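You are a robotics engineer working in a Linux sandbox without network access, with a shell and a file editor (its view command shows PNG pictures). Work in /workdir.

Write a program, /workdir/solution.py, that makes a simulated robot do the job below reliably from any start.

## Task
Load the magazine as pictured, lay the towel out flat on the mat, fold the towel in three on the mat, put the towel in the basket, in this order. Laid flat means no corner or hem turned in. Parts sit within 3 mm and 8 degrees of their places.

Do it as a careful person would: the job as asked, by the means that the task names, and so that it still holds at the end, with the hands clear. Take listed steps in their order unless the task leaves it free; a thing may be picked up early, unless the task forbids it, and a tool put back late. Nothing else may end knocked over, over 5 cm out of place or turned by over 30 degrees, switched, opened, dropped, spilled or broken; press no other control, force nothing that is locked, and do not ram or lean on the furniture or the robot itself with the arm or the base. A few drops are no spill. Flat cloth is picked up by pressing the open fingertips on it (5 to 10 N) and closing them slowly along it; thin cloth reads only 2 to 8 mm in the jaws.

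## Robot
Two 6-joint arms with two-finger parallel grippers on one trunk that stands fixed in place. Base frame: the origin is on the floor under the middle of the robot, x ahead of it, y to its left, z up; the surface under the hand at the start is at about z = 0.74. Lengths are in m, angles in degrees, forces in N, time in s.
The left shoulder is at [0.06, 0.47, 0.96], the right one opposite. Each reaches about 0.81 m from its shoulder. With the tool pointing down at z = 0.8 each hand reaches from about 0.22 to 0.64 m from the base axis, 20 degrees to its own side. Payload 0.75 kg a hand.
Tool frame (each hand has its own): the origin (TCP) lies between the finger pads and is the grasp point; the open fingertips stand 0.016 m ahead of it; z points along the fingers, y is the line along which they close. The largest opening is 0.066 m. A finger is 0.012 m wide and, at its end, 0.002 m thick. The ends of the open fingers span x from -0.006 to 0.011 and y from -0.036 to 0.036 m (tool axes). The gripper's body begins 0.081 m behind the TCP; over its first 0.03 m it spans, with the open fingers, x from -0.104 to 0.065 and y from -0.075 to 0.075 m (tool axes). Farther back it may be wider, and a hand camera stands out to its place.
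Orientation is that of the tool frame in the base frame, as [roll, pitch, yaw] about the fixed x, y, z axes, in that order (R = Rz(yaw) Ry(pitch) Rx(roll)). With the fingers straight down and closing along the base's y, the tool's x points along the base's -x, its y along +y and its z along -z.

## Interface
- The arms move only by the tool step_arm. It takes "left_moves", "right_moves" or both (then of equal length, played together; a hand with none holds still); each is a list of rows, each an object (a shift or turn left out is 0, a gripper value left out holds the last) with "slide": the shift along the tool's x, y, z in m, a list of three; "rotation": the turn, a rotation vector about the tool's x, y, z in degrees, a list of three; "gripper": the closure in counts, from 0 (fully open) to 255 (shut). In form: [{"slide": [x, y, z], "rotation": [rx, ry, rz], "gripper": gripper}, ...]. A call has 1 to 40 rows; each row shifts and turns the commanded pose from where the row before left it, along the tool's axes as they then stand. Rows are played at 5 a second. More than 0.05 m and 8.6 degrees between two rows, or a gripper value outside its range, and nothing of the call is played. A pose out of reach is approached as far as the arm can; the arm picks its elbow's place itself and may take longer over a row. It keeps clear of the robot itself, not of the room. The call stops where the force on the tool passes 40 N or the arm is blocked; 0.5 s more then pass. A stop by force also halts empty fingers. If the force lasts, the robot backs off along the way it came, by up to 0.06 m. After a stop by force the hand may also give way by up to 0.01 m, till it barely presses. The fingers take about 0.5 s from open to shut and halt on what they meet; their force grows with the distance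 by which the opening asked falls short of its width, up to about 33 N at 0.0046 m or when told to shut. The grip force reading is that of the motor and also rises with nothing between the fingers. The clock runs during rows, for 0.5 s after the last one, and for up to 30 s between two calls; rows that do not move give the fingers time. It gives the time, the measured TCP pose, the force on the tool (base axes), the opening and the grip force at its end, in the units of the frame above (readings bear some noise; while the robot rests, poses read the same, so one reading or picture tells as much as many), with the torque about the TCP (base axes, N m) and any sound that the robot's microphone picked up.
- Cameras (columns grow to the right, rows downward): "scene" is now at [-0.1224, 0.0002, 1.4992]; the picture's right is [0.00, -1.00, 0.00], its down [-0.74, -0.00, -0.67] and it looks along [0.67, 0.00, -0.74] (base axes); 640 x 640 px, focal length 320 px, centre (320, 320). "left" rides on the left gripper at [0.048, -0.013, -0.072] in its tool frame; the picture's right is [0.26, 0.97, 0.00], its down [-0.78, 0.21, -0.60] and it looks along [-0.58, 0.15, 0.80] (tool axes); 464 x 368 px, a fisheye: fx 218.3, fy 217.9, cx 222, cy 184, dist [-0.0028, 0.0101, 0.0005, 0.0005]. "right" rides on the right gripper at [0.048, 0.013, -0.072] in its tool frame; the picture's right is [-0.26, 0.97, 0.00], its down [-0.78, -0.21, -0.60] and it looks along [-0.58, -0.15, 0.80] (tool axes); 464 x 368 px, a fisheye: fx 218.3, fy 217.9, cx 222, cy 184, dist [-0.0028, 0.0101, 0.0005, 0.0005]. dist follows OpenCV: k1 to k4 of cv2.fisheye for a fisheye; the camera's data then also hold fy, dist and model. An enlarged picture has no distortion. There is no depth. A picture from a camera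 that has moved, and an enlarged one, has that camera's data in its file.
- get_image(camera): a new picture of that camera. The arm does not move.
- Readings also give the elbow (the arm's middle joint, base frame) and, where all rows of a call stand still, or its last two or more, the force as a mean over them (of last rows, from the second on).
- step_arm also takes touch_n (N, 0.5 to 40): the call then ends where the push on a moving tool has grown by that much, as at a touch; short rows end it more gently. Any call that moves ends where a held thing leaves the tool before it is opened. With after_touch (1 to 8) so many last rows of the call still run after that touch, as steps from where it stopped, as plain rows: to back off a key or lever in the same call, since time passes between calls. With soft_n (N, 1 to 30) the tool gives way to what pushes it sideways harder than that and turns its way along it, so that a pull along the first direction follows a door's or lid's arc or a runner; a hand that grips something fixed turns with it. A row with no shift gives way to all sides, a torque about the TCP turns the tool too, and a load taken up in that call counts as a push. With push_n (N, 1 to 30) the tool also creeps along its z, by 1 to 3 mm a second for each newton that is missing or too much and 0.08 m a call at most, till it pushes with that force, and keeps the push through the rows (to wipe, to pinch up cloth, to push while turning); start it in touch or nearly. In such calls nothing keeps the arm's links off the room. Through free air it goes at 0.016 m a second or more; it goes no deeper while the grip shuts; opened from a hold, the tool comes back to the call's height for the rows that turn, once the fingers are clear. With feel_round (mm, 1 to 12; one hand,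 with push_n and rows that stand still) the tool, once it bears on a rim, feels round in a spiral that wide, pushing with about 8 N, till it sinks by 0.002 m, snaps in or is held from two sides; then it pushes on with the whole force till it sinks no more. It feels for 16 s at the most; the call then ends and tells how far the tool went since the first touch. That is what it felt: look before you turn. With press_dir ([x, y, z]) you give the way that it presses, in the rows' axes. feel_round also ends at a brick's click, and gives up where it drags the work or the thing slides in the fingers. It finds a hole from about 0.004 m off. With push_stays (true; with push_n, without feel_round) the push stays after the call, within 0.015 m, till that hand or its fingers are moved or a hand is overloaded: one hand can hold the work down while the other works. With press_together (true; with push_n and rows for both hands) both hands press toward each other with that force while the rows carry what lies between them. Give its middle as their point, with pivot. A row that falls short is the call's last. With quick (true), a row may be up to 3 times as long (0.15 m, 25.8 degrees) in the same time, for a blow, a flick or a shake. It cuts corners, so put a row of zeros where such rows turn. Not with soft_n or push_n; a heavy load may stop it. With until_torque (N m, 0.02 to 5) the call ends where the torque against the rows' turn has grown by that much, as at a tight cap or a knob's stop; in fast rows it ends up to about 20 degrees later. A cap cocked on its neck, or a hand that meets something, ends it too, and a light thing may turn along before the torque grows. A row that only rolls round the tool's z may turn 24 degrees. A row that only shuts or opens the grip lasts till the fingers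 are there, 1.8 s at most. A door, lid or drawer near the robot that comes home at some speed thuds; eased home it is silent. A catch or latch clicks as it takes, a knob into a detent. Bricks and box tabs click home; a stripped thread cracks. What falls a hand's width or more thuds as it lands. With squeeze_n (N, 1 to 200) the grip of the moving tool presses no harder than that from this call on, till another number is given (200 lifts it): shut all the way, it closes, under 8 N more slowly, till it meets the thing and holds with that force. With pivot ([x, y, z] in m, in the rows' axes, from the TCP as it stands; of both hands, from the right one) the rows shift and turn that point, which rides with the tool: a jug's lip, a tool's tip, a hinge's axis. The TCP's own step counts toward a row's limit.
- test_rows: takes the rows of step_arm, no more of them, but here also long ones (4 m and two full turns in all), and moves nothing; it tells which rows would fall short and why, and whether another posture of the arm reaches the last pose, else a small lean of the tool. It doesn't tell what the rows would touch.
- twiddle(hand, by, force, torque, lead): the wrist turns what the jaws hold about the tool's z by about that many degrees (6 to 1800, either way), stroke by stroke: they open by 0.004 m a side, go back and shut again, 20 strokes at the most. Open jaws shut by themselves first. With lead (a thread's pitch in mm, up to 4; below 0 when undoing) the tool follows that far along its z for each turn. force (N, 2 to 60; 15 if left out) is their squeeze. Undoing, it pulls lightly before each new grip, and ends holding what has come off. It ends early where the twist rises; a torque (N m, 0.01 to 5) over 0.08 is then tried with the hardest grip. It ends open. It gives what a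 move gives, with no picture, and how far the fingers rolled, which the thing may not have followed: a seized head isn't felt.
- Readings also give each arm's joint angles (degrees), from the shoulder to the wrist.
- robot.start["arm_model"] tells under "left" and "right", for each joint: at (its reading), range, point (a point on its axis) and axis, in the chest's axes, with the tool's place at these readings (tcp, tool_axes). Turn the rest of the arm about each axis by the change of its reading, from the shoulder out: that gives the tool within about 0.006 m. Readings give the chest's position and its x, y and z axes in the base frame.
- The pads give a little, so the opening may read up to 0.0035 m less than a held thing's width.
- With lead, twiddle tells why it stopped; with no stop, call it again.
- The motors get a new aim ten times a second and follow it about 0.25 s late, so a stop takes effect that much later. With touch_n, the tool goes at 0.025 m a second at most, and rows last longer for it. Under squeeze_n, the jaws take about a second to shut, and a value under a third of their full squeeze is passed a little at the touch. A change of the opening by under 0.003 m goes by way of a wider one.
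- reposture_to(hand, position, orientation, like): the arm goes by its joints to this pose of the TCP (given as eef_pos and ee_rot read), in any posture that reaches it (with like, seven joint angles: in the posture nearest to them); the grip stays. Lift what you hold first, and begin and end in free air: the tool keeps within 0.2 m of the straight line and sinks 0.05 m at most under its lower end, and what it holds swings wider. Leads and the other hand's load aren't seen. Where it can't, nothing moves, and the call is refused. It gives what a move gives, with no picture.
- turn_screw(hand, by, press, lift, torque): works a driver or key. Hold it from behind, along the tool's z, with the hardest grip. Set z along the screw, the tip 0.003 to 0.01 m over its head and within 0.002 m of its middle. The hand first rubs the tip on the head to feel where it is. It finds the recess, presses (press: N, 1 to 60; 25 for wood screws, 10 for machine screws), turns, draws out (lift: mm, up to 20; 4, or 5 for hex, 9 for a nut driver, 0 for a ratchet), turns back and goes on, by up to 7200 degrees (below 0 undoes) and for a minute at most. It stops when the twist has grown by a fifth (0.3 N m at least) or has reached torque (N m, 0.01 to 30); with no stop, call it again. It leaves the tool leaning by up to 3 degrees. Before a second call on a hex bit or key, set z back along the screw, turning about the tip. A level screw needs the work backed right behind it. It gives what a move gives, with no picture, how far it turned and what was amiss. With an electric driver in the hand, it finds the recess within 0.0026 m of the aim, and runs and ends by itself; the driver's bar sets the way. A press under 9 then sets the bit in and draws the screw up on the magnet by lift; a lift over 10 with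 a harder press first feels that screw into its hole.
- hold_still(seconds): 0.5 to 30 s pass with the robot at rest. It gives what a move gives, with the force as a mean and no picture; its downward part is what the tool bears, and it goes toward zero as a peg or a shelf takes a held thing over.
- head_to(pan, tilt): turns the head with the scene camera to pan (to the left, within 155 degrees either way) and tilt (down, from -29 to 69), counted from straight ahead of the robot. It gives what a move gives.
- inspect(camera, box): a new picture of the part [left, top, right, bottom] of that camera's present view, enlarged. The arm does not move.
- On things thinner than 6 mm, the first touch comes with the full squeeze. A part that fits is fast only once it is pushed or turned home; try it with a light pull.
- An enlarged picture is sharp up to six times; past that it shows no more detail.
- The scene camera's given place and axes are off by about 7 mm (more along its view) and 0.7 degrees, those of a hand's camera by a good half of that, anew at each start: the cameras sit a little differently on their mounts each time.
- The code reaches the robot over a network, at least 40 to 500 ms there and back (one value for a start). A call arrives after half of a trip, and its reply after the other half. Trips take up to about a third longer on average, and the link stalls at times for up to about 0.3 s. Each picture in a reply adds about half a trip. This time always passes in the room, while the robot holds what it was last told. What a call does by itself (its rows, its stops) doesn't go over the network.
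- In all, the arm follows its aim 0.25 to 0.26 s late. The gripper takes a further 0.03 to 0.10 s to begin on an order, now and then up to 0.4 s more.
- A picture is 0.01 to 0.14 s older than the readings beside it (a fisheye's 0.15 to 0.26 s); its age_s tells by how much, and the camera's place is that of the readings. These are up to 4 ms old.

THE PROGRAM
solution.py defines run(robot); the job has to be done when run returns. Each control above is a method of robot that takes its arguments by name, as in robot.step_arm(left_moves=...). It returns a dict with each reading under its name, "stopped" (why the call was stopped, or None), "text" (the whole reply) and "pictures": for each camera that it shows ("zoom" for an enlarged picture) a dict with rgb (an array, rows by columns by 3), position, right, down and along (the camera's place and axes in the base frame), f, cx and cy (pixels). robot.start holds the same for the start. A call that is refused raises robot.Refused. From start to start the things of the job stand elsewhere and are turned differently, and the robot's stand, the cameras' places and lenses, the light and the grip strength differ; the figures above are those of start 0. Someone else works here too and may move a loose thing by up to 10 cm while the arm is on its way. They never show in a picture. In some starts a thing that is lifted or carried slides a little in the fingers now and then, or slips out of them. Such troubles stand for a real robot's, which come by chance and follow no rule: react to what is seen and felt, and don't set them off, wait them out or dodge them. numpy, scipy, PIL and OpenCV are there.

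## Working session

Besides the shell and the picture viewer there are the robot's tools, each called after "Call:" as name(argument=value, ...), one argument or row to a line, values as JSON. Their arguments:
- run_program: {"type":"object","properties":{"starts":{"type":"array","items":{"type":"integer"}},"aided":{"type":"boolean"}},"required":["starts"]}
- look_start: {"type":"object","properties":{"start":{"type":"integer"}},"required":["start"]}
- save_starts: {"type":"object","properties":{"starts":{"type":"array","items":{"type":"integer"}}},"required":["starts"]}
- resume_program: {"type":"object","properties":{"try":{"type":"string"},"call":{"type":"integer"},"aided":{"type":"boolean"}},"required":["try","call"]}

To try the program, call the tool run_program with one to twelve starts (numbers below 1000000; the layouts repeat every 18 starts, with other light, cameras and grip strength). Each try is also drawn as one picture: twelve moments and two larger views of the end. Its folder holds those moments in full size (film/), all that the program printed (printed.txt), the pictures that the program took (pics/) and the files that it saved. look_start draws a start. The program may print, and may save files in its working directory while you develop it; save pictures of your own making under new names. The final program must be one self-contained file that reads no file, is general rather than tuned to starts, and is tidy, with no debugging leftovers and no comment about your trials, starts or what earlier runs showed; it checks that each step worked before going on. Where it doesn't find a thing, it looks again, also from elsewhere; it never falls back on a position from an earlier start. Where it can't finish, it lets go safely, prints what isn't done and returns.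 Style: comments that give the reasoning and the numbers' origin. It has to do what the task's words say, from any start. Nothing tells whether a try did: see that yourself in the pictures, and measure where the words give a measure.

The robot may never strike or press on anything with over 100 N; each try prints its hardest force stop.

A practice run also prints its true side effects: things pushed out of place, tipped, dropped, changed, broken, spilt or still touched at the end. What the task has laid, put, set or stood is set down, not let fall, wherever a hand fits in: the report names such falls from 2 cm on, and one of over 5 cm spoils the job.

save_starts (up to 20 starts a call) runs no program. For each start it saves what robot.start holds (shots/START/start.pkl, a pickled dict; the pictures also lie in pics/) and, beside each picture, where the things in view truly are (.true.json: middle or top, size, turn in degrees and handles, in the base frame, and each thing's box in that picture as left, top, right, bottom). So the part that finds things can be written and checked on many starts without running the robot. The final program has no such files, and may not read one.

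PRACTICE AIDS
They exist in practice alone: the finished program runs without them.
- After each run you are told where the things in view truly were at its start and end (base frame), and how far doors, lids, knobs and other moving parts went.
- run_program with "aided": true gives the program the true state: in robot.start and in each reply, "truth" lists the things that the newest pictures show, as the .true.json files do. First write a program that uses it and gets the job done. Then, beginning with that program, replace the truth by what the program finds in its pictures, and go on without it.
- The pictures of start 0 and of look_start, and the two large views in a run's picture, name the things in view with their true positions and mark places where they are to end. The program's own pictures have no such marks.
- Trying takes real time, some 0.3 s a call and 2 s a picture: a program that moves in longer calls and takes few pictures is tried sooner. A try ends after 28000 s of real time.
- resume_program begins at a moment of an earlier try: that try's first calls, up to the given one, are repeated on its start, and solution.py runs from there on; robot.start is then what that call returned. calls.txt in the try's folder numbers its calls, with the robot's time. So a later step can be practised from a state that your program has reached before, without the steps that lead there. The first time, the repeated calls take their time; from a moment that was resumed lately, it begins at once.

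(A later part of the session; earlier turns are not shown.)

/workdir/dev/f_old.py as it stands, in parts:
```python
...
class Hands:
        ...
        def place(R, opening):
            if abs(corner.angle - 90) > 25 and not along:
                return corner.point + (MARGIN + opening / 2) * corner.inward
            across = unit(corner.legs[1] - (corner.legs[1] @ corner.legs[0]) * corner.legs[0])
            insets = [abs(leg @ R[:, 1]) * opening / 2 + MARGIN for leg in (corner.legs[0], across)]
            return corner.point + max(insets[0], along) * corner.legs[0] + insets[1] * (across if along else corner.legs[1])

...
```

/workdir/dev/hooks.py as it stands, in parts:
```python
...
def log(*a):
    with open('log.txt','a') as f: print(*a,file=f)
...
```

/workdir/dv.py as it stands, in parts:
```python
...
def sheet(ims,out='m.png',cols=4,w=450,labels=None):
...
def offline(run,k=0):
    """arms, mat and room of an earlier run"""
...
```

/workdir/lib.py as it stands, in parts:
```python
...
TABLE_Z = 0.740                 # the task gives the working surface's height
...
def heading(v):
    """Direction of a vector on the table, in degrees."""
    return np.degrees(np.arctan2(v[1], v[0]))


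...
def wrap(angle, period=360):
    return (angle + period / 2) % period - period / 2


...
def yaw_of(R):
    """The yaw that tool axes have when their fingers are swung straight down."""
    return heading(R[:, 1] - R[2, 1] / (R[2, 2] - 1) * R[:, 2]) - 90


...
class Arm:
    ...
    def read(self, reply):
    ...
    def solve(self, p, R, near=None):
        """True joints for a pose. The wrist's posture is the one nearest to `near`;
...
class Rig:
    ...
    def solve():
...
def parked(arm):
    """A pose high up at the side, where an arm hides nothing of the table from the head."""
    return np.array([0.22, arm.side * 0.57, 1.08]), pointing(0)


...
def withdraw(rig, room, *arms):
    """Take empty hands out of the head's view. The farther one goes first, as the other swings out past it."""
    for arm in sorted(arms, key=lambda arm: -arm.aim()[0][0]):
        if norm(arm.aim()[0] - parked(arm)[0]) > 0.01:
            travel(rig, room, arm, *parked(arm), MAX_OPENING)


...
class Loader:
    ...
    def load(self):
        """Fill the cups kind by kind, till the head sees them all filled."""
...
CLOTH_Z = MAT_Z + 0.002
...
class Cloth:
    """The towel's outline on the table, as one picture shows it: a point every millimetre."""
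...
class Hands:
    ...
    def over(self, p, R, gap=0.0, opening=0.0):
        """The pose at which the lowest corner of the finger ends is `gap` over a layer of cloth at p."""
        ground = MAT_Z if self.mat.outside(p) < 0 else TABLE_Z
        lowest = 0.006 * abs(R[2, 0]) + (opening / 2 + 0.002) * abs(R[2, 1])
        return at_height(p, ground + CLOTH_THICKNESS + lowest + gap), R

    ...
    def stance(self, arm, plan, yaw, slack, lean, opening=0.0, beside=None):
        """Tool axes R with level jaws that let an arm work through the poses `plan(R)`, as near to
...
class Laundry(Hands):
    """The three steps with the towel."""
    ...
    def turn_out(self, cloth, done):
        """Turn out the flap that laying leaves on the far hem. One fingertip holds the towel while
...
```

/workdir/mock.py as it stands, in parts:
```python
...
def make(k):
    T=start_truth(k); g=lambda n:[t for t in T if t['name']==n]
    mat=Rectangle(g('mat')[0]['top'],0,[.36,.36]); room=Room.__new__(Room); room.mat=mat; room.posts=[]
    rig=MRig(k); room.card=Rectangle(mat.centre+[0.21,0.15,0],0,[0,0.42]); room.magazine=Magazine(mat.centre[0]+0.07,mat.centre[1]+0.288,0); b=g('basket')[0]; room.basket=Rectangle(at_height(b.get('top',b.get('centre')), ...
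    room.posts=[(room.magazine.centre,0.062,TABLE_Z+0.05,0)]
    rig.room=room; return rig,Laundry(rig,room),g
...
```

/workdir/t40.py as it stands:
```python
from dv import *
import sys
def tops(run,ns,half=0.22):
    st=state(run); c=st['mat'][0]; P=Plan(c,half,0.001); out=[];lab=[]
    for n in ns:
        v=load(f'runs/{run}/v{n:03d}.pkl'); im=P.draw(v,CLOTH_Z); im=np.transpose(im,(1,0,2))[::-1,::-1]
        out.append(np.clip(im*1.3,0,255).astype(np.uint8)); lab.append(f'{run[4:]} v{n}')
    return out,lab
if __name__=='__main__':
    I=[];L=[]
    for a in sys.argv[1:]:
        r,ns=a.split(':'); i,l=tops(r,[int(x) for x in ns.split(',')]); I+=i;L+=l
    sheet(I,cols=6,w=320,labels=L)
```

```bash
cd /workdir && python3 t40.py 055_start58:83,85,87,92,94,96,98,103,105,107,109,114,116,118,129,131,133,135; sed -n '62,84p' runs/055_start58/log.txt | grep -v "see area" | cut -c1-250; cat dev/tr_tow.py
```

```text
[611 #381 v83] STEP turn_out
[637 #392 v83] press [('l', np.float64(-2.8), np.float64(3.7), np.float64(7.6)), ('r', np.float64(-18.5), np.float64(19.9), np.float64(18.3))]
[657 #400 v85] STEP turn_out
[683 #411 v85] press [('l', np.float64(-1.0), np.float64(1.2), np.float64(5.7)), ('r', np.float64(-21.7), np.float64(22.2), np.float64(14.6))]
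[704 #419 v87] STEP turn_out
[704 #419 v87] STEP lay_again
[718 #426 v88] press [('l', np.float64(-4.2), np.float64(4.2), np.float64(17.9))]
[726 #430 v88] pinch left at [394.5 134.1] close 0 lean 4 open 48 -> 2.5 slope 0.1
[739 #437 v89] press [('r', np.float64(-6.4), np.float64(7.3), np.float64(12.1))]
[747 #441 v89] pinch right at [ 404.3 -121.8] close 0 lean 4 open 48 -> 2.6 slope -0.3
[754 #445 v89] hang 264.1
[780 #457 v92] STEP turn_out
[805 #468 v92] press [('l', np.float64(-2.5), np.float64(3.2), np.float64(10.1)), ('r', np.float64(-18.5), np.float64(19.2), np.float64(20.0))]
[826 #476 v94] STEP turn_out
[852 #487 v94] press [('l', np.float64(-0.7), np.float64(1.8), np.float64(5.8)), ('r', np.float64(-21.0), np.float64(22.3), np.float64(17.4))]
[874 #495 v96] STEP turn_out
[900 #506 v96] press [('l', np.float64(-2.0), np.float64(2.8), np.float64(9.6)), ('r', np.float64(-20.1), np.float64(21.4), np.float64(18.5))]
def cs(c): return '(%d,%d) %d° %d/%d'%(*c.point[:2]*1e3,c.angle,*np.array(c.lengths)*1e3)
def _pn(s,a,r):
    return '; '.join('%s at %s close %d lean %d open %d -> %.1f slope %.1f'%(arm.name,mm(g.p[:2]),heading(g.inward),np.degrees(np.arccos(-g.R[2,2])),g.opening*1e3,arm.opening*1e3,g.slope) for arm,g in a[0].items())
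trace(Hands,'pinch',_pn)
def _see(s,a,r):
    tt(); b=r.box(); return 'area %.2f box %s %s %.0f '%(r.share,mm(b.centre[:2]),mm(b.size),b.yaw)+(' | '.join(cs(c) for c in r.tips())+' blunt %s clean %s flat %s out %.0f'%(np.round([c.bluntness() for c in r.tips()],1),r.is_spread(),r.lies_flat(),s.mat.outside(r.outline).max()*1e3) if r.share>0.7 else ' | '.join(cs(c)+' d%.2f'%r.doubt(c) for c in r.corners))
trace(Hands,'see',_see)
trace(Hands,'tug',lambda s,a,r:(tt(),[[mm(p[:2]) for p in x] for x in a[0].values()],r)[1:])
trace(Hands,'press',lambda s,a,r:[(k.name[0],mm(h),mm((k.pose()[0]-k.aim()[0])[2]),k.force[2]) for k,h in r.items()])
def _peek(s): s.rig.look_at([s.left.pose()[0]+[0,0.08,0.03],s.right.pose()[0]-[0,0.08,0.36]]); tt('hanging')
def _hang(s,a,r):
    _peek(s); return mm(r)
trace(Laundry,'hang',_hang)
def enter(cls,name):
    f=getattr(cls,name)
    def g(s,*a,**k):
        log('[%.0f #%d v%d]'%(_RIG[0].reply['time_s'],_RIG[0].robot.n,_N[0]),'STEP',name)
        if name in ('open_out','lay_again') and _RIG[0].reply['time_s']>LIMIT: raise SystemError('limit')
        try: return f(s,*a,**k)
        except Trouble as e:
            import traceback; log('TROUBLE',repr(e),[f.name for f in traceback.extract_tb(e.__traceback__)][1:]); raise
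    setattr(cls,name,g)
LIMIT=1900
for n_ in ('open_out','lay_again','turn_out','flick','smooth','fold','stow'): enter(Laundry,n_)
def tt(tag=''):
    rig=_RIG[0]; c,o=towel_truth(rig) if hasattr(rig,'truth') and hasattr(rig,'tshift') else (None,None)
    if c is not None: log('[%.0f #%d v%d]'%(rig.reply['time_s'],rig.robot.n,_N[0]),tag,'truth',((c-[0,0,0.744])*1000).round().astype(int).tolist(),o)

_m0=Hands.move
def _mv(s,*a,**k):
    import sys; f=sys._getframe(1); who=f.f_code.co_name
    r=_m0(s,*a,**k)
    if who=='pinch' and 'rows' in k and any(g.step for g in f.f_locals['grips'].values()):
        log('  close',[(x.name[0],mm(x.opening),mm(x.pose()[0]-x.aim()[0]),x.force) for x in a[0]])
    if who=='pinch' and 'rows' not in k and any(g.step for g in f.f_locals['grips'].values()): s.rig.close_up(s.right,s.right.pose()[0],0.08)
    return r
Hands.move=_mv

trace(Laundry,'is_stowed'); trace(Laundry,'is_folded')
```

View /workdir/m.png

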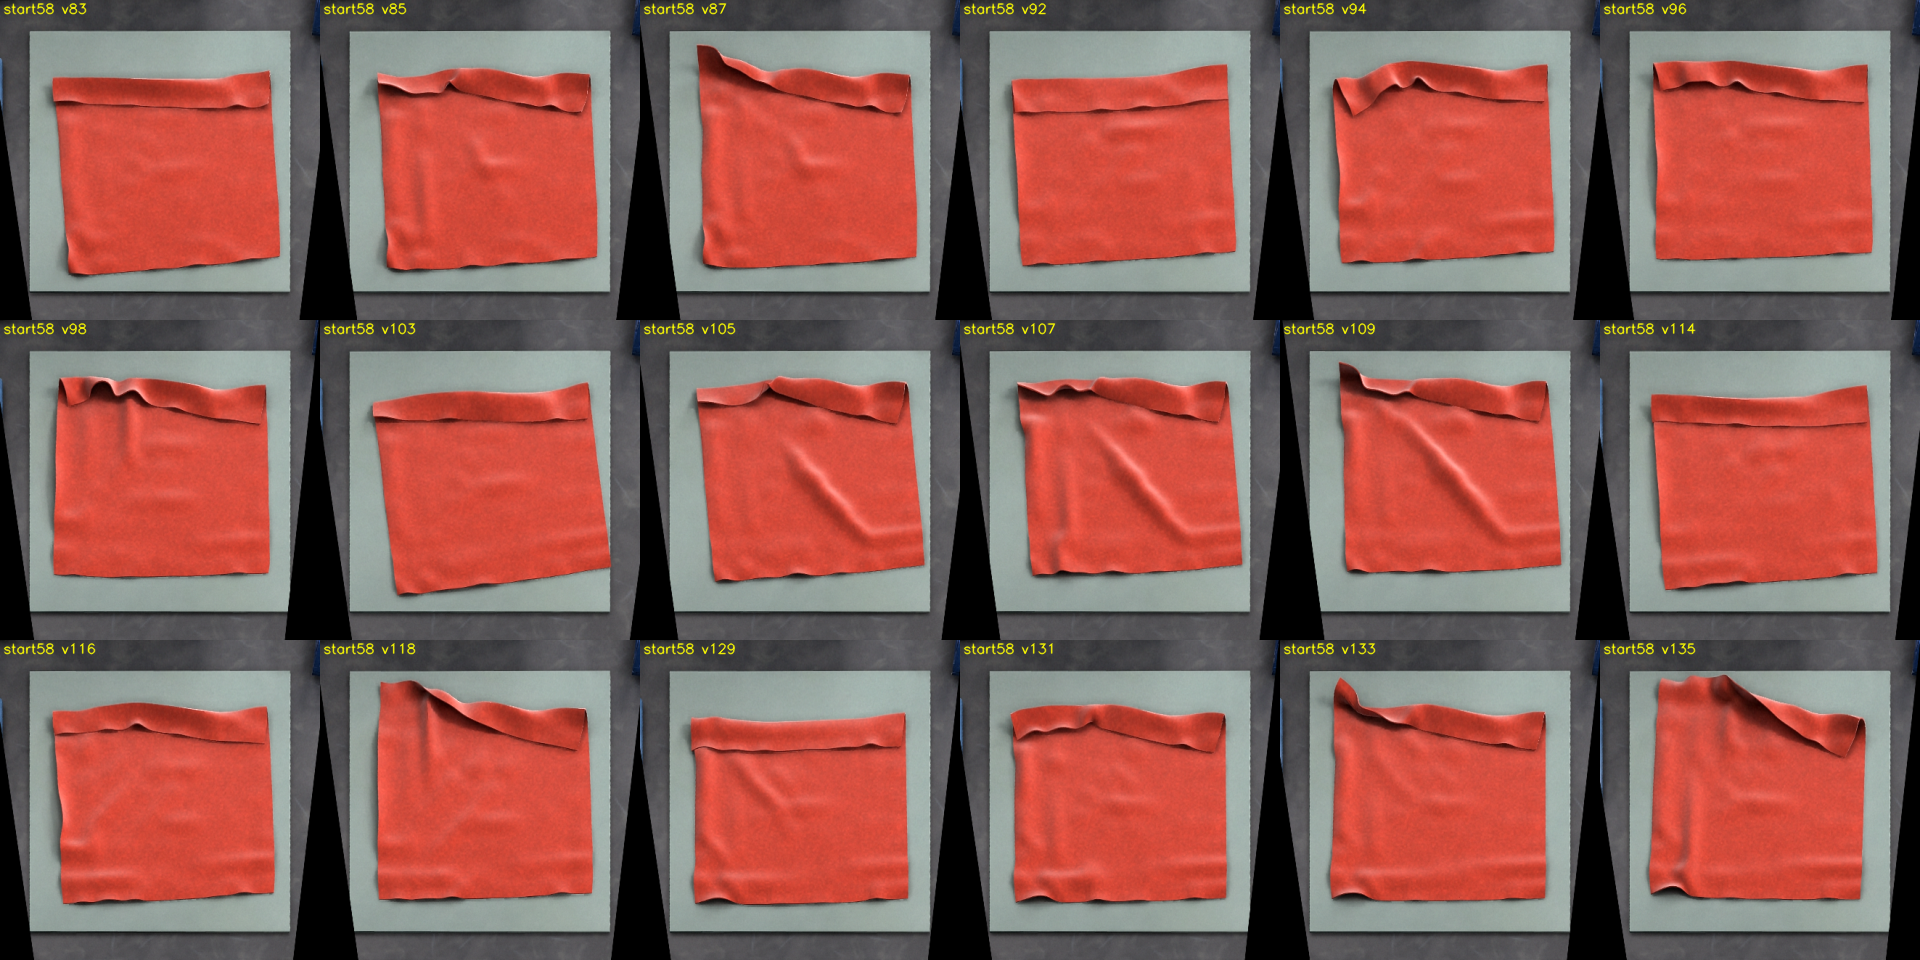

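```bash
cd /workdir && cat mock.py; sed -n '/^    def take_anywhere/,/^    def fingertips/p' src/g_hands.py; grep -n "def place_outline" -A32 src/*.py | cut -d- -f3- 
```

```text
import sys,traceback,time
from dv import *
import lib; lib.log=lib.tt=lambda *a:None
class MRig(Rig):
    def __init__(s,k):
        st=pickle.load(open('shots/%d/start.pkl'%k,'rb'))
        class R0: start=st
        Rig.__init__(s,R0); s.head=View(st['pictures']['scene']); s.scene=s.head; s.poly=None; s.t=0; s.minclear=9; s.notes=[]
        for a in s.arms: a.goal=a.solve(*parked(a)); a.joints=a.goal.copy()
    def play(s,steps,persist=False):
        for st in steps:
            for a,(j,o) in st.items():
                p,R=a.pose_of(j)
                if abs(j[4])<np.radians(5) and np.abs(j-a.goal)[3]>0.08: s.notes.append('sing '+a.name[0]+' '+'/'.join([f.name for f in traceback.extract_stack()][-6:-3]))
                a.goal=j; a.joints=j.copy()
                if o is not None: a.opening=max(o,0.002)
                low=0.006*abs(R[2,0])+(a.opening/2)*abs(R[2,1])
                if p[2]-low<MAT_Z+0.0035:
                    try: a.joints=a.solve(at_height(p,MAT_Z+0.0035+low),R,j)
                    except OutOfReach: pass
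                c=s.room.clearance(*a.pose(),a.opening)
                if c<-0.002: s.notes.append('hit %s %s %.0f'%(a.name[0],'/'.join([f.name for f in traceback.extract_stack()][-6:-3]),c*1e3//5*5))
            d=apart(arm_shape(s.left,s.left.goal)[::2],arm_shape(s.right,s.right.goal)[::2])
            if d<0.008: s.notes.append('hands '+[f.name for f in traceback.extract_stack()][-4])
        s.t+=len(steps)*0.2+0.8
    def render(s,v):
        v.rgb=np.full((640,640,3),120,np.uint8); P=np.array(s.poly); P=np.vstack([np.linspace(a,b,20) for a,b in zip(P,np.roll(P,-1,0))])
        cv2.fillPoly(v.rgb,[(v.project(P)*16).astype(np.int32)],(200,60,50),cv2.LINE_AA,4); return v
    def look(s,arm=None): import copy; s.scene=s.render(copy.copy(s.head)); return s.scene
    def above(s,c,half):
        return s.render(View(dict(rgb=np.zeros((2,2,3)),position=at_height(c,MAT_Z+1),right=[0,-1,0],down=[-1,0,0],along=[0,0,-1],f=300/half,cx=320,cy=320)))
    def look_over(s,c,half): return s.above(c,half)
    def look_at(s,p): return None
    def close_up(s,arm,p,r): return s.above(p,r)
def make(k):
    T=start_truth(k); g=lambda n:[t for t in T if t['name']==n]
    mat=Rectangle(g('mat')[0]['top'],0,[.36,.36]); room=Room.__new__(Room); room.mat=mat; room.posts=[]
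    rig=MRig(k); room.card=Rectangle(mat.centre+[0.21,0.15,0],0,[0,0.42]); room.magazine=Magazine(mat.centre[0]+0.07,mat.centre[1]+0.288,0); b=g('basket')[0]; room.basket=Rectangle(at_height(b.get('top',b.get('centre')),TABLE_Z),b['turn'] if 'turn' in b else b['yaw'],BASKET_SIZE)
    room.posts=[(room.magazine.centre,0.062,TABLE_Z+0.05,0)]
    rig.room=room; return rig,Laundry(rig,room),g
def rect(c,yaw,size): return Rectangle(at_height(c,CLOTH_Z),yaw,size).corners()
def step(rig,H,name,f):
    t=rig.t; c=time.time()
    try: f()
    except Trouble as e:
        rig.notes.append('%s: %s %s'%(name,e,[f.name for f in traceback.extract_tb(e.__traceback__)][2:5])); H.give_up_hold()
    return '%s %.0f/%.0f'%(name,rig.t-t,time.time()-c)
if __name__=='__main__':
  for k in map(int,sys.argv[1].split(',')):
    rig,H,g=make(k); out=[]; tw=np.array(np.mean(g('towel')[0]['own_corners'],0)); rng=np.random.default_rng(k)
    rig.poly=rect(tw,rng.uniform(0,90),[.17,.17]); t0,l0=H.trail,H.lay; n=[0]
    def trail(i):
        t0(i); A=at_height(H.right.aim()[0],CLOTH_Z); d=direction(90+rng.uniform(0,20)); e=np.cross(UP,d); rig.poly=[A-0.02*d,A+0.26*d+0.09*e,A+0.35*d,A+0.26*d-0.09*e]
    def lay_away(*a):
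        l0(*a); A,Q=[at_height(x.aim()[0],CLOTH_Z) for x in (H.right,H.left)]; n[0]+=1
        if n[0]==1: rig.poly=[A,Q,(A+Q)/2-[0.225,0,0]]
        else: rig.poly=rect((A+Q)/2-[0.112,0,0],rng.uniform(-5,5),[.272,.296])
    H.trail,H.lay=trail,lay_away
    out.append(step(rig,H,'open',lambda:H.open_out(H.see())))
    out.append(step(rig,H,'place',lambda:H.lay_again(H.near_tips(H.see()))) if n[0]==2 else '')
    out.append(step(rig,H,'wipe',lambda:H.turn_out(H.see(),[])))
    for done in ([0,-.06,.06,-.12,.09],[0,-.06,.06,.12,-.09]):
        rig.poly=rect(H.place.point([-0.012,0]),1,[.272,.296]); out.append(step(rig,H,'t',lambda:H.turn_out(H.see(),list(done)) or rig.notes.append('no turn %s'%done[3])))
    rig.poly=rect(H.place.centre,1,[.296,.275]); out.append(step(rig,H,'smooth',lambda:H.smooth(H.see(),[]) or rig.notes.append('no smooth')))
    rig.poly=rect(H.place.centre,1,[.275,.296]); out.append(step(rig,H,'smooth',lambda:H.smooth(H.see(),[]) or rig.notes.append('no smooth')))
    rig.poly=rect(H.place.centre,1,[.296,.296]); out.append(step(rig,H,'fold',lambda:H.fold(H.see())))
    rig.poly=rect(H.place.point([-0.095,0]),1,[.115,.296]); cl=H.see(); p0=H.pinch
    def pinch(*a):
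        r=p0(*a); rig.poly=rect(H.place.point([-0.095,0.1]),1,[.115,.1]); return r
    H.pinch=pinch; out.append(step(rig,H,'stow',lambda:H.stow(cl)))
    out.append('low %s'%np.round(H.right.lowbend)) if 0 else 0
    print(k,H.mat.centre[:2],H.mat.local(H.place.centre),' '.join(out),sorted(set(rig.notes)),flush=True)
    def take_anywhere(self, arm, cloth):
        """Pinch a heap that offers no corner, from a height that allows for many layers."""
        places = cloth.outline[::20] + 0.04 * unit(cloth.centre - cloth.outline[::20])
        for p in sorted(places[cloth.depth(places) > 0.02], key=lambda p: norm(p - arm.shoulder)):
            def grip(R):
                return self.grip_for(p, R, 0.056, cloth.centre - p)

            try:
                R = self.stance(arm, lambda R: grip(R).course(), heading(p - arm.shoulder), 90, 4, 0.056)
            except OutOfReach:
                continue
            self.hover(arm, raised(grip(R).pose(0.056), 0.03), MAX_OPENING)
            if self.pinch({arm: grip(R)}, start=0.03):
                return grip(R).inward
            raise Trouble("the %s hand got no hold of the towel" % arm.name)
        raise OutOfReach("the towel is out of the %s hand's reach" % arm.name)

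    def let_go(self, *arms):
        """Set the held cloth down, open the fingers and rise."""
        poses = {arm: [self.over(*arm.aim(), gap, 0.03) for gap in np.arange(0.005, 0.04, 0.004)] for arm in arms}
        self.move({arm: next((pose for pose in poses[arm] if self.room.clearance(*pose, 0.03) > 0.002), arm.aim()) for arm in arms}, speed=0.06)
        for arm in arms:
            del self.grips[arm]
        self.move({arm: arm.aim() for arm in arms}, opening=0.03, rest=2)
        self.rise(arms)

    def give_up_hold(self):
        """After a mishap: lay down whatever is held, on the mat if it hangs free."""
        held, self.grips = [arm for arm in self.grips if self.holds(arm)], {}
        for arm in self.arms:
            if arm not in held:
                self.rig.grip(arm, 0.03, 2)
        withdraw(self.rig, self.room, *(arm for arm in self.arms if arm not in held))
        for arm in held:
            p, R = arm.aim()
            if p[2] > MAT_Z + 0.1:
                p, R = at_height(self.mat.point([-0.05, 0.1 * arm.side]), p[2]), self.turned(arm, 0, self.mat.centre)
                self.rig.go(arm, *self.reaching(arm, p, R), speed=0.12, swing=True, persist=True)
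            lows = (self.reaching(arm, at_height(p, z), R) for z in np.arange(MAT_Z + 0.02, p[2], 0.02))
            low = next((pose for pose in lows if self.room.passable(arm, arm.goal, [pose], 0.03)), arm.aim())
            self.rig.go(arm, *low, speed=0.12, persist=True)
            self.rig.grip(arm, 0.03, 2)

    def recover(self, trouble):
        print("Trying again, as %s." % trouble)
        try:
            self.give_up_hold()
        except Trouble as further:
            print("Letting go where the hands are, as %s." % further)
            for arm in self.arms:
                self.rig.grip(arm, 0.03, 2)

    def fingertips(self, ways, forces):
src/d_room.py:95:def place_outline(view, points, normals, reach, signed):
    """The level shift, up to `reach`, that lays an outline on the picture's edges, and the share
    of it found. A signed outline has the darker red inside; any other, some change of colour."""
    image = np.log(blur(view.rgb[..., 0] if signed else view.rgb, 1.2) + 20)
    steps = np.arange(-reach, reach + 1e-6, 0.0005)
    shifts = np.array([[a, b, 0] for a in steps for b in steps])
    inner, outer = (sample(image, view.project(points + shifts[:, None] + step * normals)) for step in (-0.0006, 0.0006))
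    contrast = np.minimum(outer - inner if signed else norm(outer - inner), 0.4).mean(1)
    x, share = fit_outline(view, image, lambda x: (points + [*x, 0], normals), shifts[contrast.argmax(), :2],
                           [0.005, 0.005], (0.001, 0.001), 0.1 if signed else 0.04, signed)
    return np.array([*x, 0]), share


def blueness(rgb):
    r, g, b = np.moveaxis(blur(rgb, 0.8), -1, 0)
    return (b - r) / (b + r + 20)


class Magazine:
    """The magazine's place. Cups are numbered counter-clockwise."""

    def __init__(self, x, y, yaw):
        self.centre, self.yaw = np.array([x, y, CUP_FLOOR_Z]), yaw
        self.cups = self.centre + CUP_RING * np.array([direction(yaw + 36 * k + 18) for k in range(CUP_COUNT)])


def cup_edges(view, magazine):
    """The dark cups' edges against the light disc: the cup of each edge point, the point's
    offset from that cup's floor, and its normal towards the light side."""
    round_ = np.array([direction(a) for a in range(0, 360, 15)])
    cups, offsets, normals = [], [], []
    for k, cup in enumerate(magazine.cups):
        facing = round_ @ unit(at_height(view.p - cup, 0))
```

```bash
cd /workdir && cat > t72.py <<'E'
from mock import *
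import sys
run='055_start58'; arms,mat,room=offline(run)
rig,H,g=make(4)
for a,b in zip(rig.arms,arms): a.offsets,a.shift,a.mount=b.offsets,b.shift,b.mount
for a in rig.arms: a.goal=a.solve(*parked(a)); a.joints=a.goal.copy()
room.posts=[(room.magazine.centre,0.062,TABLE_Z+0.05,0)]; rig.room=room; H=Laundry(rig,room)
print(mat.centre,H.place.centre,[a.shoulder for a in rig.arms])
f0=H.fingertips
def ft(ways,forces):
    try: r=f0(ways,forces); print('  OK',{a.name:np.round(np.array(w)[:,:2],3).tolist() for a,w in ways.items()}); return r
    except OutOfReach as e: print('  no',e,{a.name:np.round(np.array(w)[:,:2],3).tolist() for a,w in ways.items()}); raise
H.fingertips=ft
for n,done in ((83,[]),(87,[0.05,0.12,0.08]),):
    v=load(f'runs/{run}/v{n:03d}.pkl'); cl=Cloth(v,mat.centre,0.22); print(n,H.turn_out(cl,done),done); withdraw(rig,room,*rig.arms)
E
python3 t72.py 2>&1 | cut -c1-200 | tail -40
```

```text
  no the right hand cannot get at the towel {'right': [[0.548, -0.064], [0.64, -0.058]], 'left': [[0.389, 0.016], [0.389, 0.016]]}
  no the right hand cannot get at the towel {'right': [[0.551, -0.076], [0.646, -0.07]], 'left': [[0.391, -0.087], [0.391, -0.087]]}
  no the right hand cannot get at the towel {'right': [[0.551, -0.076], [0.646, -0.07]], 'left': [[0.391, -0.057], [0.391, -0.057]]}
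  no the right hand cannot get at the towel {'right': [[0.551, -0.076], [0.646, -0.07]], 'left': [[0.391, -0.027], [0.391, -0.027]]}
  no the right hand cannot get at the towel {'right': [[0.551, -0.076], [0.646, -0.07]], 'left': [[0.391, 0.003], [0.391, 0.003]]}
  no the right hand cannot get at the towel {'right': [[0.555, -0.088], [0.657, -0.082]], 'left': [[0.394, -0.099], [0.394, -0.099]]}
  no the right hand cannot get at the towel {'right': [[0.555, -0.088], [0.657, -0.082]], 'left': [[0.394, -0.069], [0.394, -0.069]]}
  no the right hand cannot get at the towel {'right': [[0.555, -0.088], [0.657, -0.082]], 'left': [[0.394, -0.039], [0.394, -0.039]]}
  no the right hand cannot get at the towel {'right': [[0.555, -0.088], [0.657, -0.082]], 'left': [[0.394, -0.009], [0.394, -0.009]]}
  no the right hand cannot get at the towel {'right': [[0.557, -0.101], [0.662, -0.094]], 'left': [[0.395, -0.112], [0.395, -0.112]]}
  no the right hand cannot get at the towel {'right': [[0.557, -0.101], [0.662, -0.094]], 'left': [[0.395, -0.082], [0.395, -0.082]]}
  no the right hand cannot get at the towel {'right': [[0.557, -0.101], [0.662, -0.094]], 'left': [[0.395, -0.052], [0.395, -0.052]]}
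  no the right hand cannot get at the towel {'right': [[0.557, -0.101], [0.662, -0.094]], 'left': [[0.395, -0.022], [0.395, -0.022]]}
  OK {'left': [[0.56, 0.05], [0.636, 0.055]], 'right': [[0.38, 0.038], [0.38, 0.038]]}
83 True [np.float64(0.03761422576904297)]
  no the right hand cannot get at the towel {'right': [[0.552, -0.054], [0.635, -0.052]], 'left': [[0.391, -0.058], [0.391, -0.058]]}
  no the right hand cannot get at the towel {'right': [[0.552, -0.054], [0.635, -0.052]], 'left': [[0.391, -0.028], [0.391, -0.028]]}
  no the right hand cannot get at the towel {'right': [[0.552, -0.054], [0.635, -0.052]], 'left': [[0.391, 0.002], [0.391, 0.002]]}
  no the right hand cannot get at the towel {'right': [[0.552, -0.054], [0.635, -0.052]], 'left': [[0.391, 0.032], [0.391, 0.032]]}
  no the right hand cannot get at the towel {'right': [[0.553, -0.066], [0.643, -0.064]], 'left': [[0.391, -0.07], [0.391, -0.07]]}
  no the right hand cannot get at the towel {'right': [[0.553, -0.066], [0.643, -0.064]], 'left': [[0.391, -0.04], [0.391, -0.04]]}
  no the right hand cannot get at the towel {'right': [[0.553, -0.066], [0.643, -0.064]], 'left': [[0.391, -0.01], [0.391, -0.01]]}
  no the right hand cannot get at the towel {'right': [[0.553, -0.066], [0.643, -0.064]], 'left': [[0.391, 0.02], [0.391, 0.02]]}
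  no the right hand cannot get at the towel {'right': [[0.555, -0.079], [0.653, -0.076]], 'left': [[0.393, -0.083], [0.393, -0.083]]}
  no the right hand cannot get at the towel {'right': [[0.555, -0.079], [0.653, -0.076]], 'left': [[0.393, -0.053], [0.393, -0.053]]}
  no the right hand cannot get at the towel {'right': [[0.555, -0.079], [0.653, -0.076]], 'left': [[0.393, -0.023], [0.393, -0.023]]}
  no the right hand cannot get at the towel {'right': [[0.555, -0.079], [0.653, -0.076]], 'left': [[0.393, 0.007], [0.393, 0.007]]}
  no the right hand cannot get at the towel {'right': [[0.558, -0.091], [0.658, -0.088]], 'left': [[0.394, -0.095], [0.394, -0.095]]}
  no the right hand cannot get at the towel {'right': [[0.558, -0.091], [0.658, -0.088]], 'left': [[0.394, -0.065], [0.394, -0.065]]}
  no the right hand cannot get at the towel {'right': [[0.558, -0.091], [0.658, -0.088]], 'left': [[0.394, -0.035], [0.394, -0.035]]}
  no the right hand cannot get at the towel {'right': [[0.558, -0.091], [0.658, -0.088]], 'left': [[0.394, -0.005], [0.394, -0.005]]}
  no the right hand cannot get at the towel {'right': [[0.559, -0.103], [0.666, -0.101]], 'left': [[0.396, -0.107], [0.396, -0.107]]}
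  no the right hand cannot get at the towel {'right': [[0.559, -0.103], [0.666, -0.101]], 'left': [[0.396, -0.077], [0.396, -0.077]]}
  no the right hand cannot get at the towel {'right': [[0.559, -0.103], [0.666, -0.101]], 'left': [[0.396, -0.047], [0.396, -0.047]]}
  no the right hand cannot get at the towel {'right': [[0.559, -0.103], [0.666, -0.101]], 'left': [[0.396, -0.017], [0.396, -0.017]]}
  no the right hand cannot get at the towel {'right': [[0.557, -0.116], [0.667, -0.113]], 'left': [[0.396, -0.12], [0.396, -0.12]]}
  no the right hand cannot get at the towel {'right': [[0.557, -0.116], [0.667, -0.113]], 'left': [[0.396, -0.09], [0.396, -0.09]]}
  no the right hand cannot get at the towel {'right': [[0.557, -0.116], [0.667, -0.113]], 'left': [[0.396, -0.06], [0.396, -0.06]]}
  no the right hand cannot get at the towel {'right': [[0.557, -0.116], [0.667, -0.113]], 'left': [[0.396, -0.03], [0.396, -0.03]]}
87 False [0.05, 0.12, 0.08]
```

```bash
cd /workdir && cat > t73.py <<'E'
from mock import *
import sys
for run in sys.argv[1:]:
    arms,mat,room=offline(run)
    rig,H,g=make(int(run.split('start')[1])%18)
    for a,b in zip(rig.arms,arms): a.offsets,a.shift,a.mount=b.offsets,b.shift,b.mount
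    for a in rig.arms: a.goal=a.solve(*parked(a)); a.joints=a.goal.copy()
    room.posts=[(room.magazine.centre,0.062,TABLE_Z+0.05,0)]; rig.room=room; H=Laundry(rig,room)
    out=[]
    for arm in rig.arms:
      for dy in (0.06,0.12):
        y=mat.centre[1]+arm.side*dy; best=None
        for d in np.arange(0.73,0.64,-0.004):
            x=arm.shoulder[0]+np.sqrt(d*d-(y-arm.shoulder[1])**2); way=[np.array([x-0.1,y,CLOTH_Z]),np.array([x,y,CLOTH_Z])]
            try: R=H.stance(arm,lambda R:[H.over(p,R) for p in way],heading(way[0]-arm.shoulder),90,16); best=(round(d,3),round(x,3),round(np.degrees(np.arccos(-R[2,2]))),round(wrap(yaw_of(R)-heading(way[0]-arm.shoulder)))); break
            except OutOfReach: pass
        out.append((arm.name[0],dy,best))
    print(run,mat.centre[:2],str(out).replace('np.float64',''))
E
python3 t73.py 055_start58 055_start54 055_start66 055_start69 055_start63 055_start59 2>&1 | cut -c1-300; sed -n '/^class Room/,/^def travel/p' src/d_room.py
```

```text
055_start58 [0.5067 0.0176] [('l', 0.06, ((0.71), (0.652), 44, 15)), ('l', 0.12, ((0.71), (0.687), 44, 15)), ('r', 0.06, ((0.694), (0.607), 44, -15)), ('r', 0.12, ((0.694), (0.649), 44, -15))]
055_start54 [ 0.5118 -0.0327] [('l', 0.06, ((0.714), (0.62), 44, 15)), ('l', 0.12, ((0.714), (0.663), 44, 15)), ('r', 0.06, ((0.694), (0.642), 44, -15)), ('r', 0.12, ((0.694), (0.677), 44, -15))]
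055_start66 [ 0.5865 -0.0754] [('l', 0.06, ((0.73), (0.605), 44, 15)), ('l', 0.12, ((0.73), (0.653), 44, 15)), ('r', 0.06, ((0.73), (0.709), 44, -15)), ('r', 0.12, ((0.73), (0.737), 44, -15))]
055_start69 [ 0.5128 -0.0202] [('l', 0.06, ((0.706), (0.62), 44, 15)), ('l', 0.12, ((0.706), (0.661), 44, 15)), ('r', 0.06, ((0.714), (0.658), 44, -15)), ('r', 0.12, ((0.714), (0.693), 44, -15))]
055_start63 [ 0.4668 -0.028 ] [('l', 0.06, ((0.718), (0.629), 44, 15)), ('l', 0.12, ((0.714), (0.666), 44, 15)), ('r', 0.06, ((0.706), (0.654), 44, -15)), ('r', 0.12, ((0.706), (0.688), 44, -15))]
055_start59 [ 0.4094 -0.1311] [('l', 0.06, ((0.718), (0.532), 48, 15)), ('l', 0.12, ((0.71), (0.582), 44, 15)), ('r', 0.06, ((0.698), (0.7), 44, -15)), ('r', 0.12, ((0.698), (0.723), 44, -15))]
class Room:
    """What stands on the table."""

    def __init__(self, rig, mat):
        self.mat = mat
        self.card = find_card(rig.scene, mat)
        self.magazine = find_magazine(rig)
        self.basket = find_basket(rig.scene)
        self.posts = []             # loose round things as (middle, radius, height of the top, its edge's rounding)

    def gap(self, points, skip=None):
        """The least distance of any of the points from a thing, below 0 inside one.
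        A loose thing that stands at `skip` is left out."""
        z, centre = points[:, 2], self.magazine.centre
        behind, along = self.card.local(points).T
        gaps = [np.max([(z - TABLE_Z) * np.sin(CARD_LEAN) - behind * np.cos(CARD_LEAN),
                        np.abs(along) - CARD_WIDTH / 2, z - TABLE_Z - CARD_HEIGHT], axis=0),
                np.maximum(Rectangle(centre, self.magazine.yaw, [PLATE_SIDE] * 2).outside(points), z - PLATE_Z),
                np.maximum(points[:, 0] - TRUNK_X, z - TRUNK_Z)]
        if self.basket is not None:
            gaps.append(np.maximum(np.abs(self.basket.outside(points) + 0.003) - 0.003, z - BASKET_RIM_Z))
        posts = [post for post in self.posts if skip is None or norm((post[0] - skip)[:2]) > 0.01]
        posts += [(centre, 0.062, CUP_FLOOR_Z, 0), (centre, 0.011, POST_Z, 0), (centre, 0.005, PIN_Z, 0.002)]
        for middle, radius, top, rounding in posts:
            beyond = np.array([norm((points - middle)[:, :2]) - radius, z - top]) + rounding
            gaps.append(norm(np.maximum(beyond, 0), 0) + np.minimum(beyond.max(0), 0) - rounding)
        return np.min(gaps)

    def clearance(self, p, R, opening, skip=None):
        """How far a hand at this pose stays from everything. The body, whose place is
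        known less well than the fingers', counts as 4 mm larger."""
        body = p + HAND_BODY @ R.T
        return min(self.gap(p + finger_points(opening) @ R.T, skip),
                   self.gap(body) - 0.004, body[:, 2].min() - MAT_Z - 0.004)

    def passable(self, arm, joints, poses, opening, skip=None, margin=0.002):
        """Whether an arm can go from these joints along straight lines through the poses."""
        try:
            for p, R in poses:
                p0, R0 = arm.pose_of(joints)
                spin = turn_vector(R0.T @ R)
                count = int(max(norm(p - p0) / 0.03, norm(spin) / 0.25)) + 1
                for share in np.arange(1, count + 1) / count:
                    pose = p0 + share * (p - p0), R0 @ turn(share * spin)
                    joints, before = arm.solve(*pose, joints), joints
                    if np.abs(joints - before).max() > 1 or self.clearance(*pose, opening, skip) < margin:
                        return False
        except OutOfReach:
            return False
        return True


def travel(rig, room, arm, p, R, opening, lowest=TABLE_Z + 0.085):
```

```bash
cd /workdir && cat > t74.py <<'E'
import re,sys
from t40 import *
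I=[];L=[]
for s in sys.argv[1:]:
    r='055_start'+s; T=open(f'runs/{r}/log.txt').read().split('\n'); last=None; ns=[]; prev=None; did=False
    for l in T:
        m=re.match(r'\[\d+ #\d+ v(\d+)\] (see area|STEP \w+|press)',l)
        if not m: continue
        if m[2]=='see area':
            n=int(m[1])
            if last=='STEP turn_out' and did:
                if not ns or ns[-1]!=prev: ns.append(prev)
                ns.append(n)
            prev=n; last=None
        elif m[2]=='press': did=True
        else: last=m[2]; did=False
    i,l=tops(r,ns,0.2); I+=i; L+=l
sheet(I,cols=8,w=240,labels=L)
E
python3 t74.py 59 71 63 68 70 54 66
```

```text
(no output)
```

View /workdir/m.png

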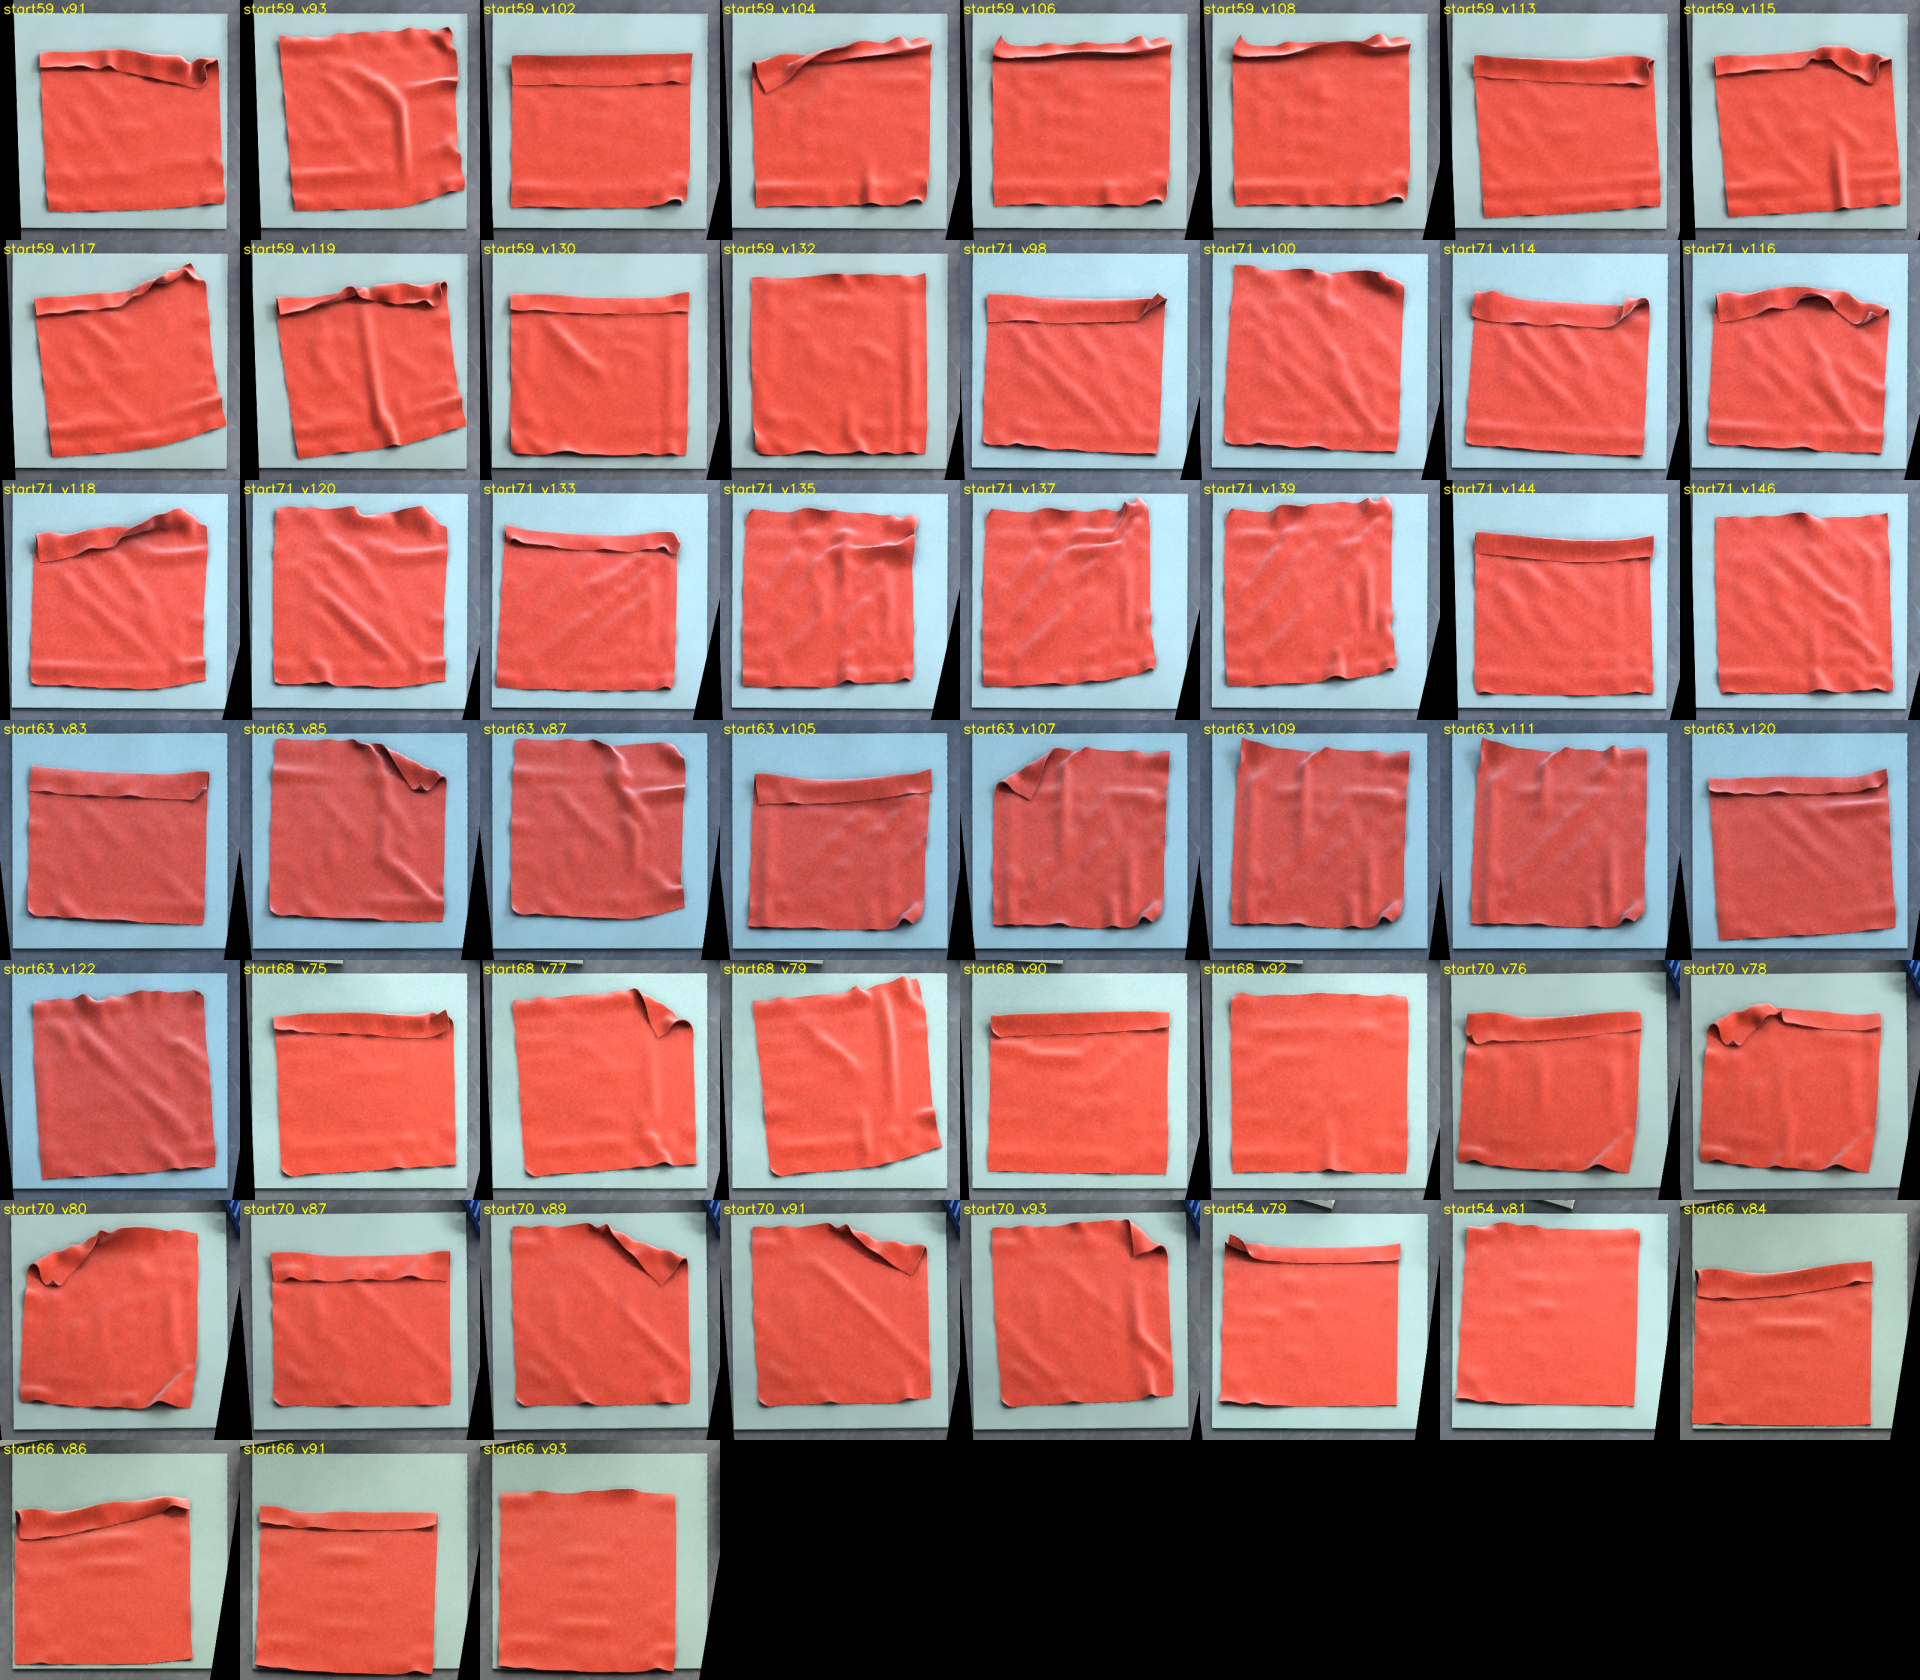

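```bash
cd /workdir && grep -n -B5 -A1 "TROUBLE" runs/055_start63/log.txt | cut -c1-330 | head -20; grep -n -i "force on the tool\|stopped" runs/055_start71/calls.txt runs/055_start63/calls.txt | grep -v "held thing\|left the" | cut -c1-260 | head; grep -c . runs/055_start71/calls.txt; tail -2 runs/055_start71/calls.txt | cut -c1-200; grep -n "place_outline\|FARTHEST\|TABLE_EDGE" src/*.py | cut -c1-170
```

```text
49-[479 #306 v69] hang 212.6
50-[505 #318 v72] see area 0.94 box [442.1 -18.3] [308.1 292. ] 10 (576,92) 117° 48/94 | (610,-135) 76° 41/87 | (337,-172) 125° 50/40 | (267,95) 89° 244/96 blunt [1.2 0.2 1.6 0.3] clean True flat False out 20
51-[505 #318 v72] STEP lay_again
52-[518 #325 v73] press [('l', np.float64(-4.6), np.float64(3.7), np.float64(12.8))]
53-  [524] {'stopped': 'stopped in row 12 (left hand): the force on the tool passed its limit at 40 N (the readings are from after the stop); the commanded pose is now the measured one'}
54:TROUBLE Trouble('a move was cut short (stopped in row 12 (left hand): the force on the tool passed its limit at 40 N (the readings are from after the stop); the commanded pose is now the measured one)') ['lay_again', 'take', 'g', 'pinch', '_mv', 'move']
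55-[534 #335 v75] see area 0.90 box [428.4 -14.7] [289.2 295. ] 16 (537,114) 108° 49/97 | (605,-115) 83° 43/215 | (337,-172) 126° 49/39 | (257,89) 78° 38/80 blunt [0.9 0.2 1.6 0.3] clean True flat False out 30
56-[534 #335 v75] STEP lay_again
57-[548 #342 v76] press [('l', np.float64(-5.4), np.float64(5.8), np.float64(12.8))]
58-  [553] {'stopped': 'stopped in row 10 (left hand): the force on the tool passed its limit at 40 N (the readings are from after the stop); the commanded pose is now the measured one'}
59:TROUBLE Trouble('a move was cut short (stopped in row 10 (left hand): the force on the tool passed its limit at 40 N (the readings are from after the stop); the commanded pose is now the measured one)') ['lay_again', 'take', 'g', 'pinch', '_mv', 'move']
60-[564 #352 v78] see area 0.86 box [411.3 -10.5] [281.  295.7] 20 (506,125) 109° 52/94 | (591,-98) 80° 37/211 | (340,-172) 128° 47/35 | (231,79) 85° 50/82 blunt [0.9 0.1 1.8 0. ] clean True flat False out 56
962
961 1644.1 s get_image
962 1644.3 s inspect
src/d_room.py:95:def place_outline(view, points, normals, reach, signed):
src/e_magazine.py:145:            shift, share = place_outline(view, points[used], normals[used], reach, False)
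src/e_magazine.py:150:            shift, share = place_outline(view, foot + HUB_HEIGHT * UP + np.vstack([HOLE_RADIUS * ways, HUB_RADIUS * far]),
src/e_magazine.py:183:    shift, share = place_outline(view, points, outward[:, None] * ways, 0.006, True)
src/f_towel.py:9:TABLE_EDGE = 0.215              # from the mat's middle towards the robot
src/g_hands.py:14:FARTHEST = 0.712                # from a shoulder to a fingertip on the mat, with the hand leaned till its camera nearly touches
src/g_hands.py:319:                reached = [length for length in np.linspace(*lengths, 8) if norm((start + length * way - arm.shoulder)[:2]) < FARTHEST]
src/g_hands.py:320:                if not reached or norm((place - other.shoulder)[:2]) > FARTHEST or cloth.depth(place) < 0.012:
src/h_laundry.py:23:        shift = np.clip((norm((self.mat.point([0.14, arm.side * 0.12]) - arm.shoulder)[:2]) - FARTHEST) / 1.4, 0, 0.028)
src/h_laundry.py:76:            if self.mat.local(corner.point)[0] > -TABLE_EDGE:
src/h_laundry.py:319:            return self.reaching(arm, p - np.clip(norm(reach) - FARTHEST - 0.012, 0, 0.035) * unit(reach), R)
```

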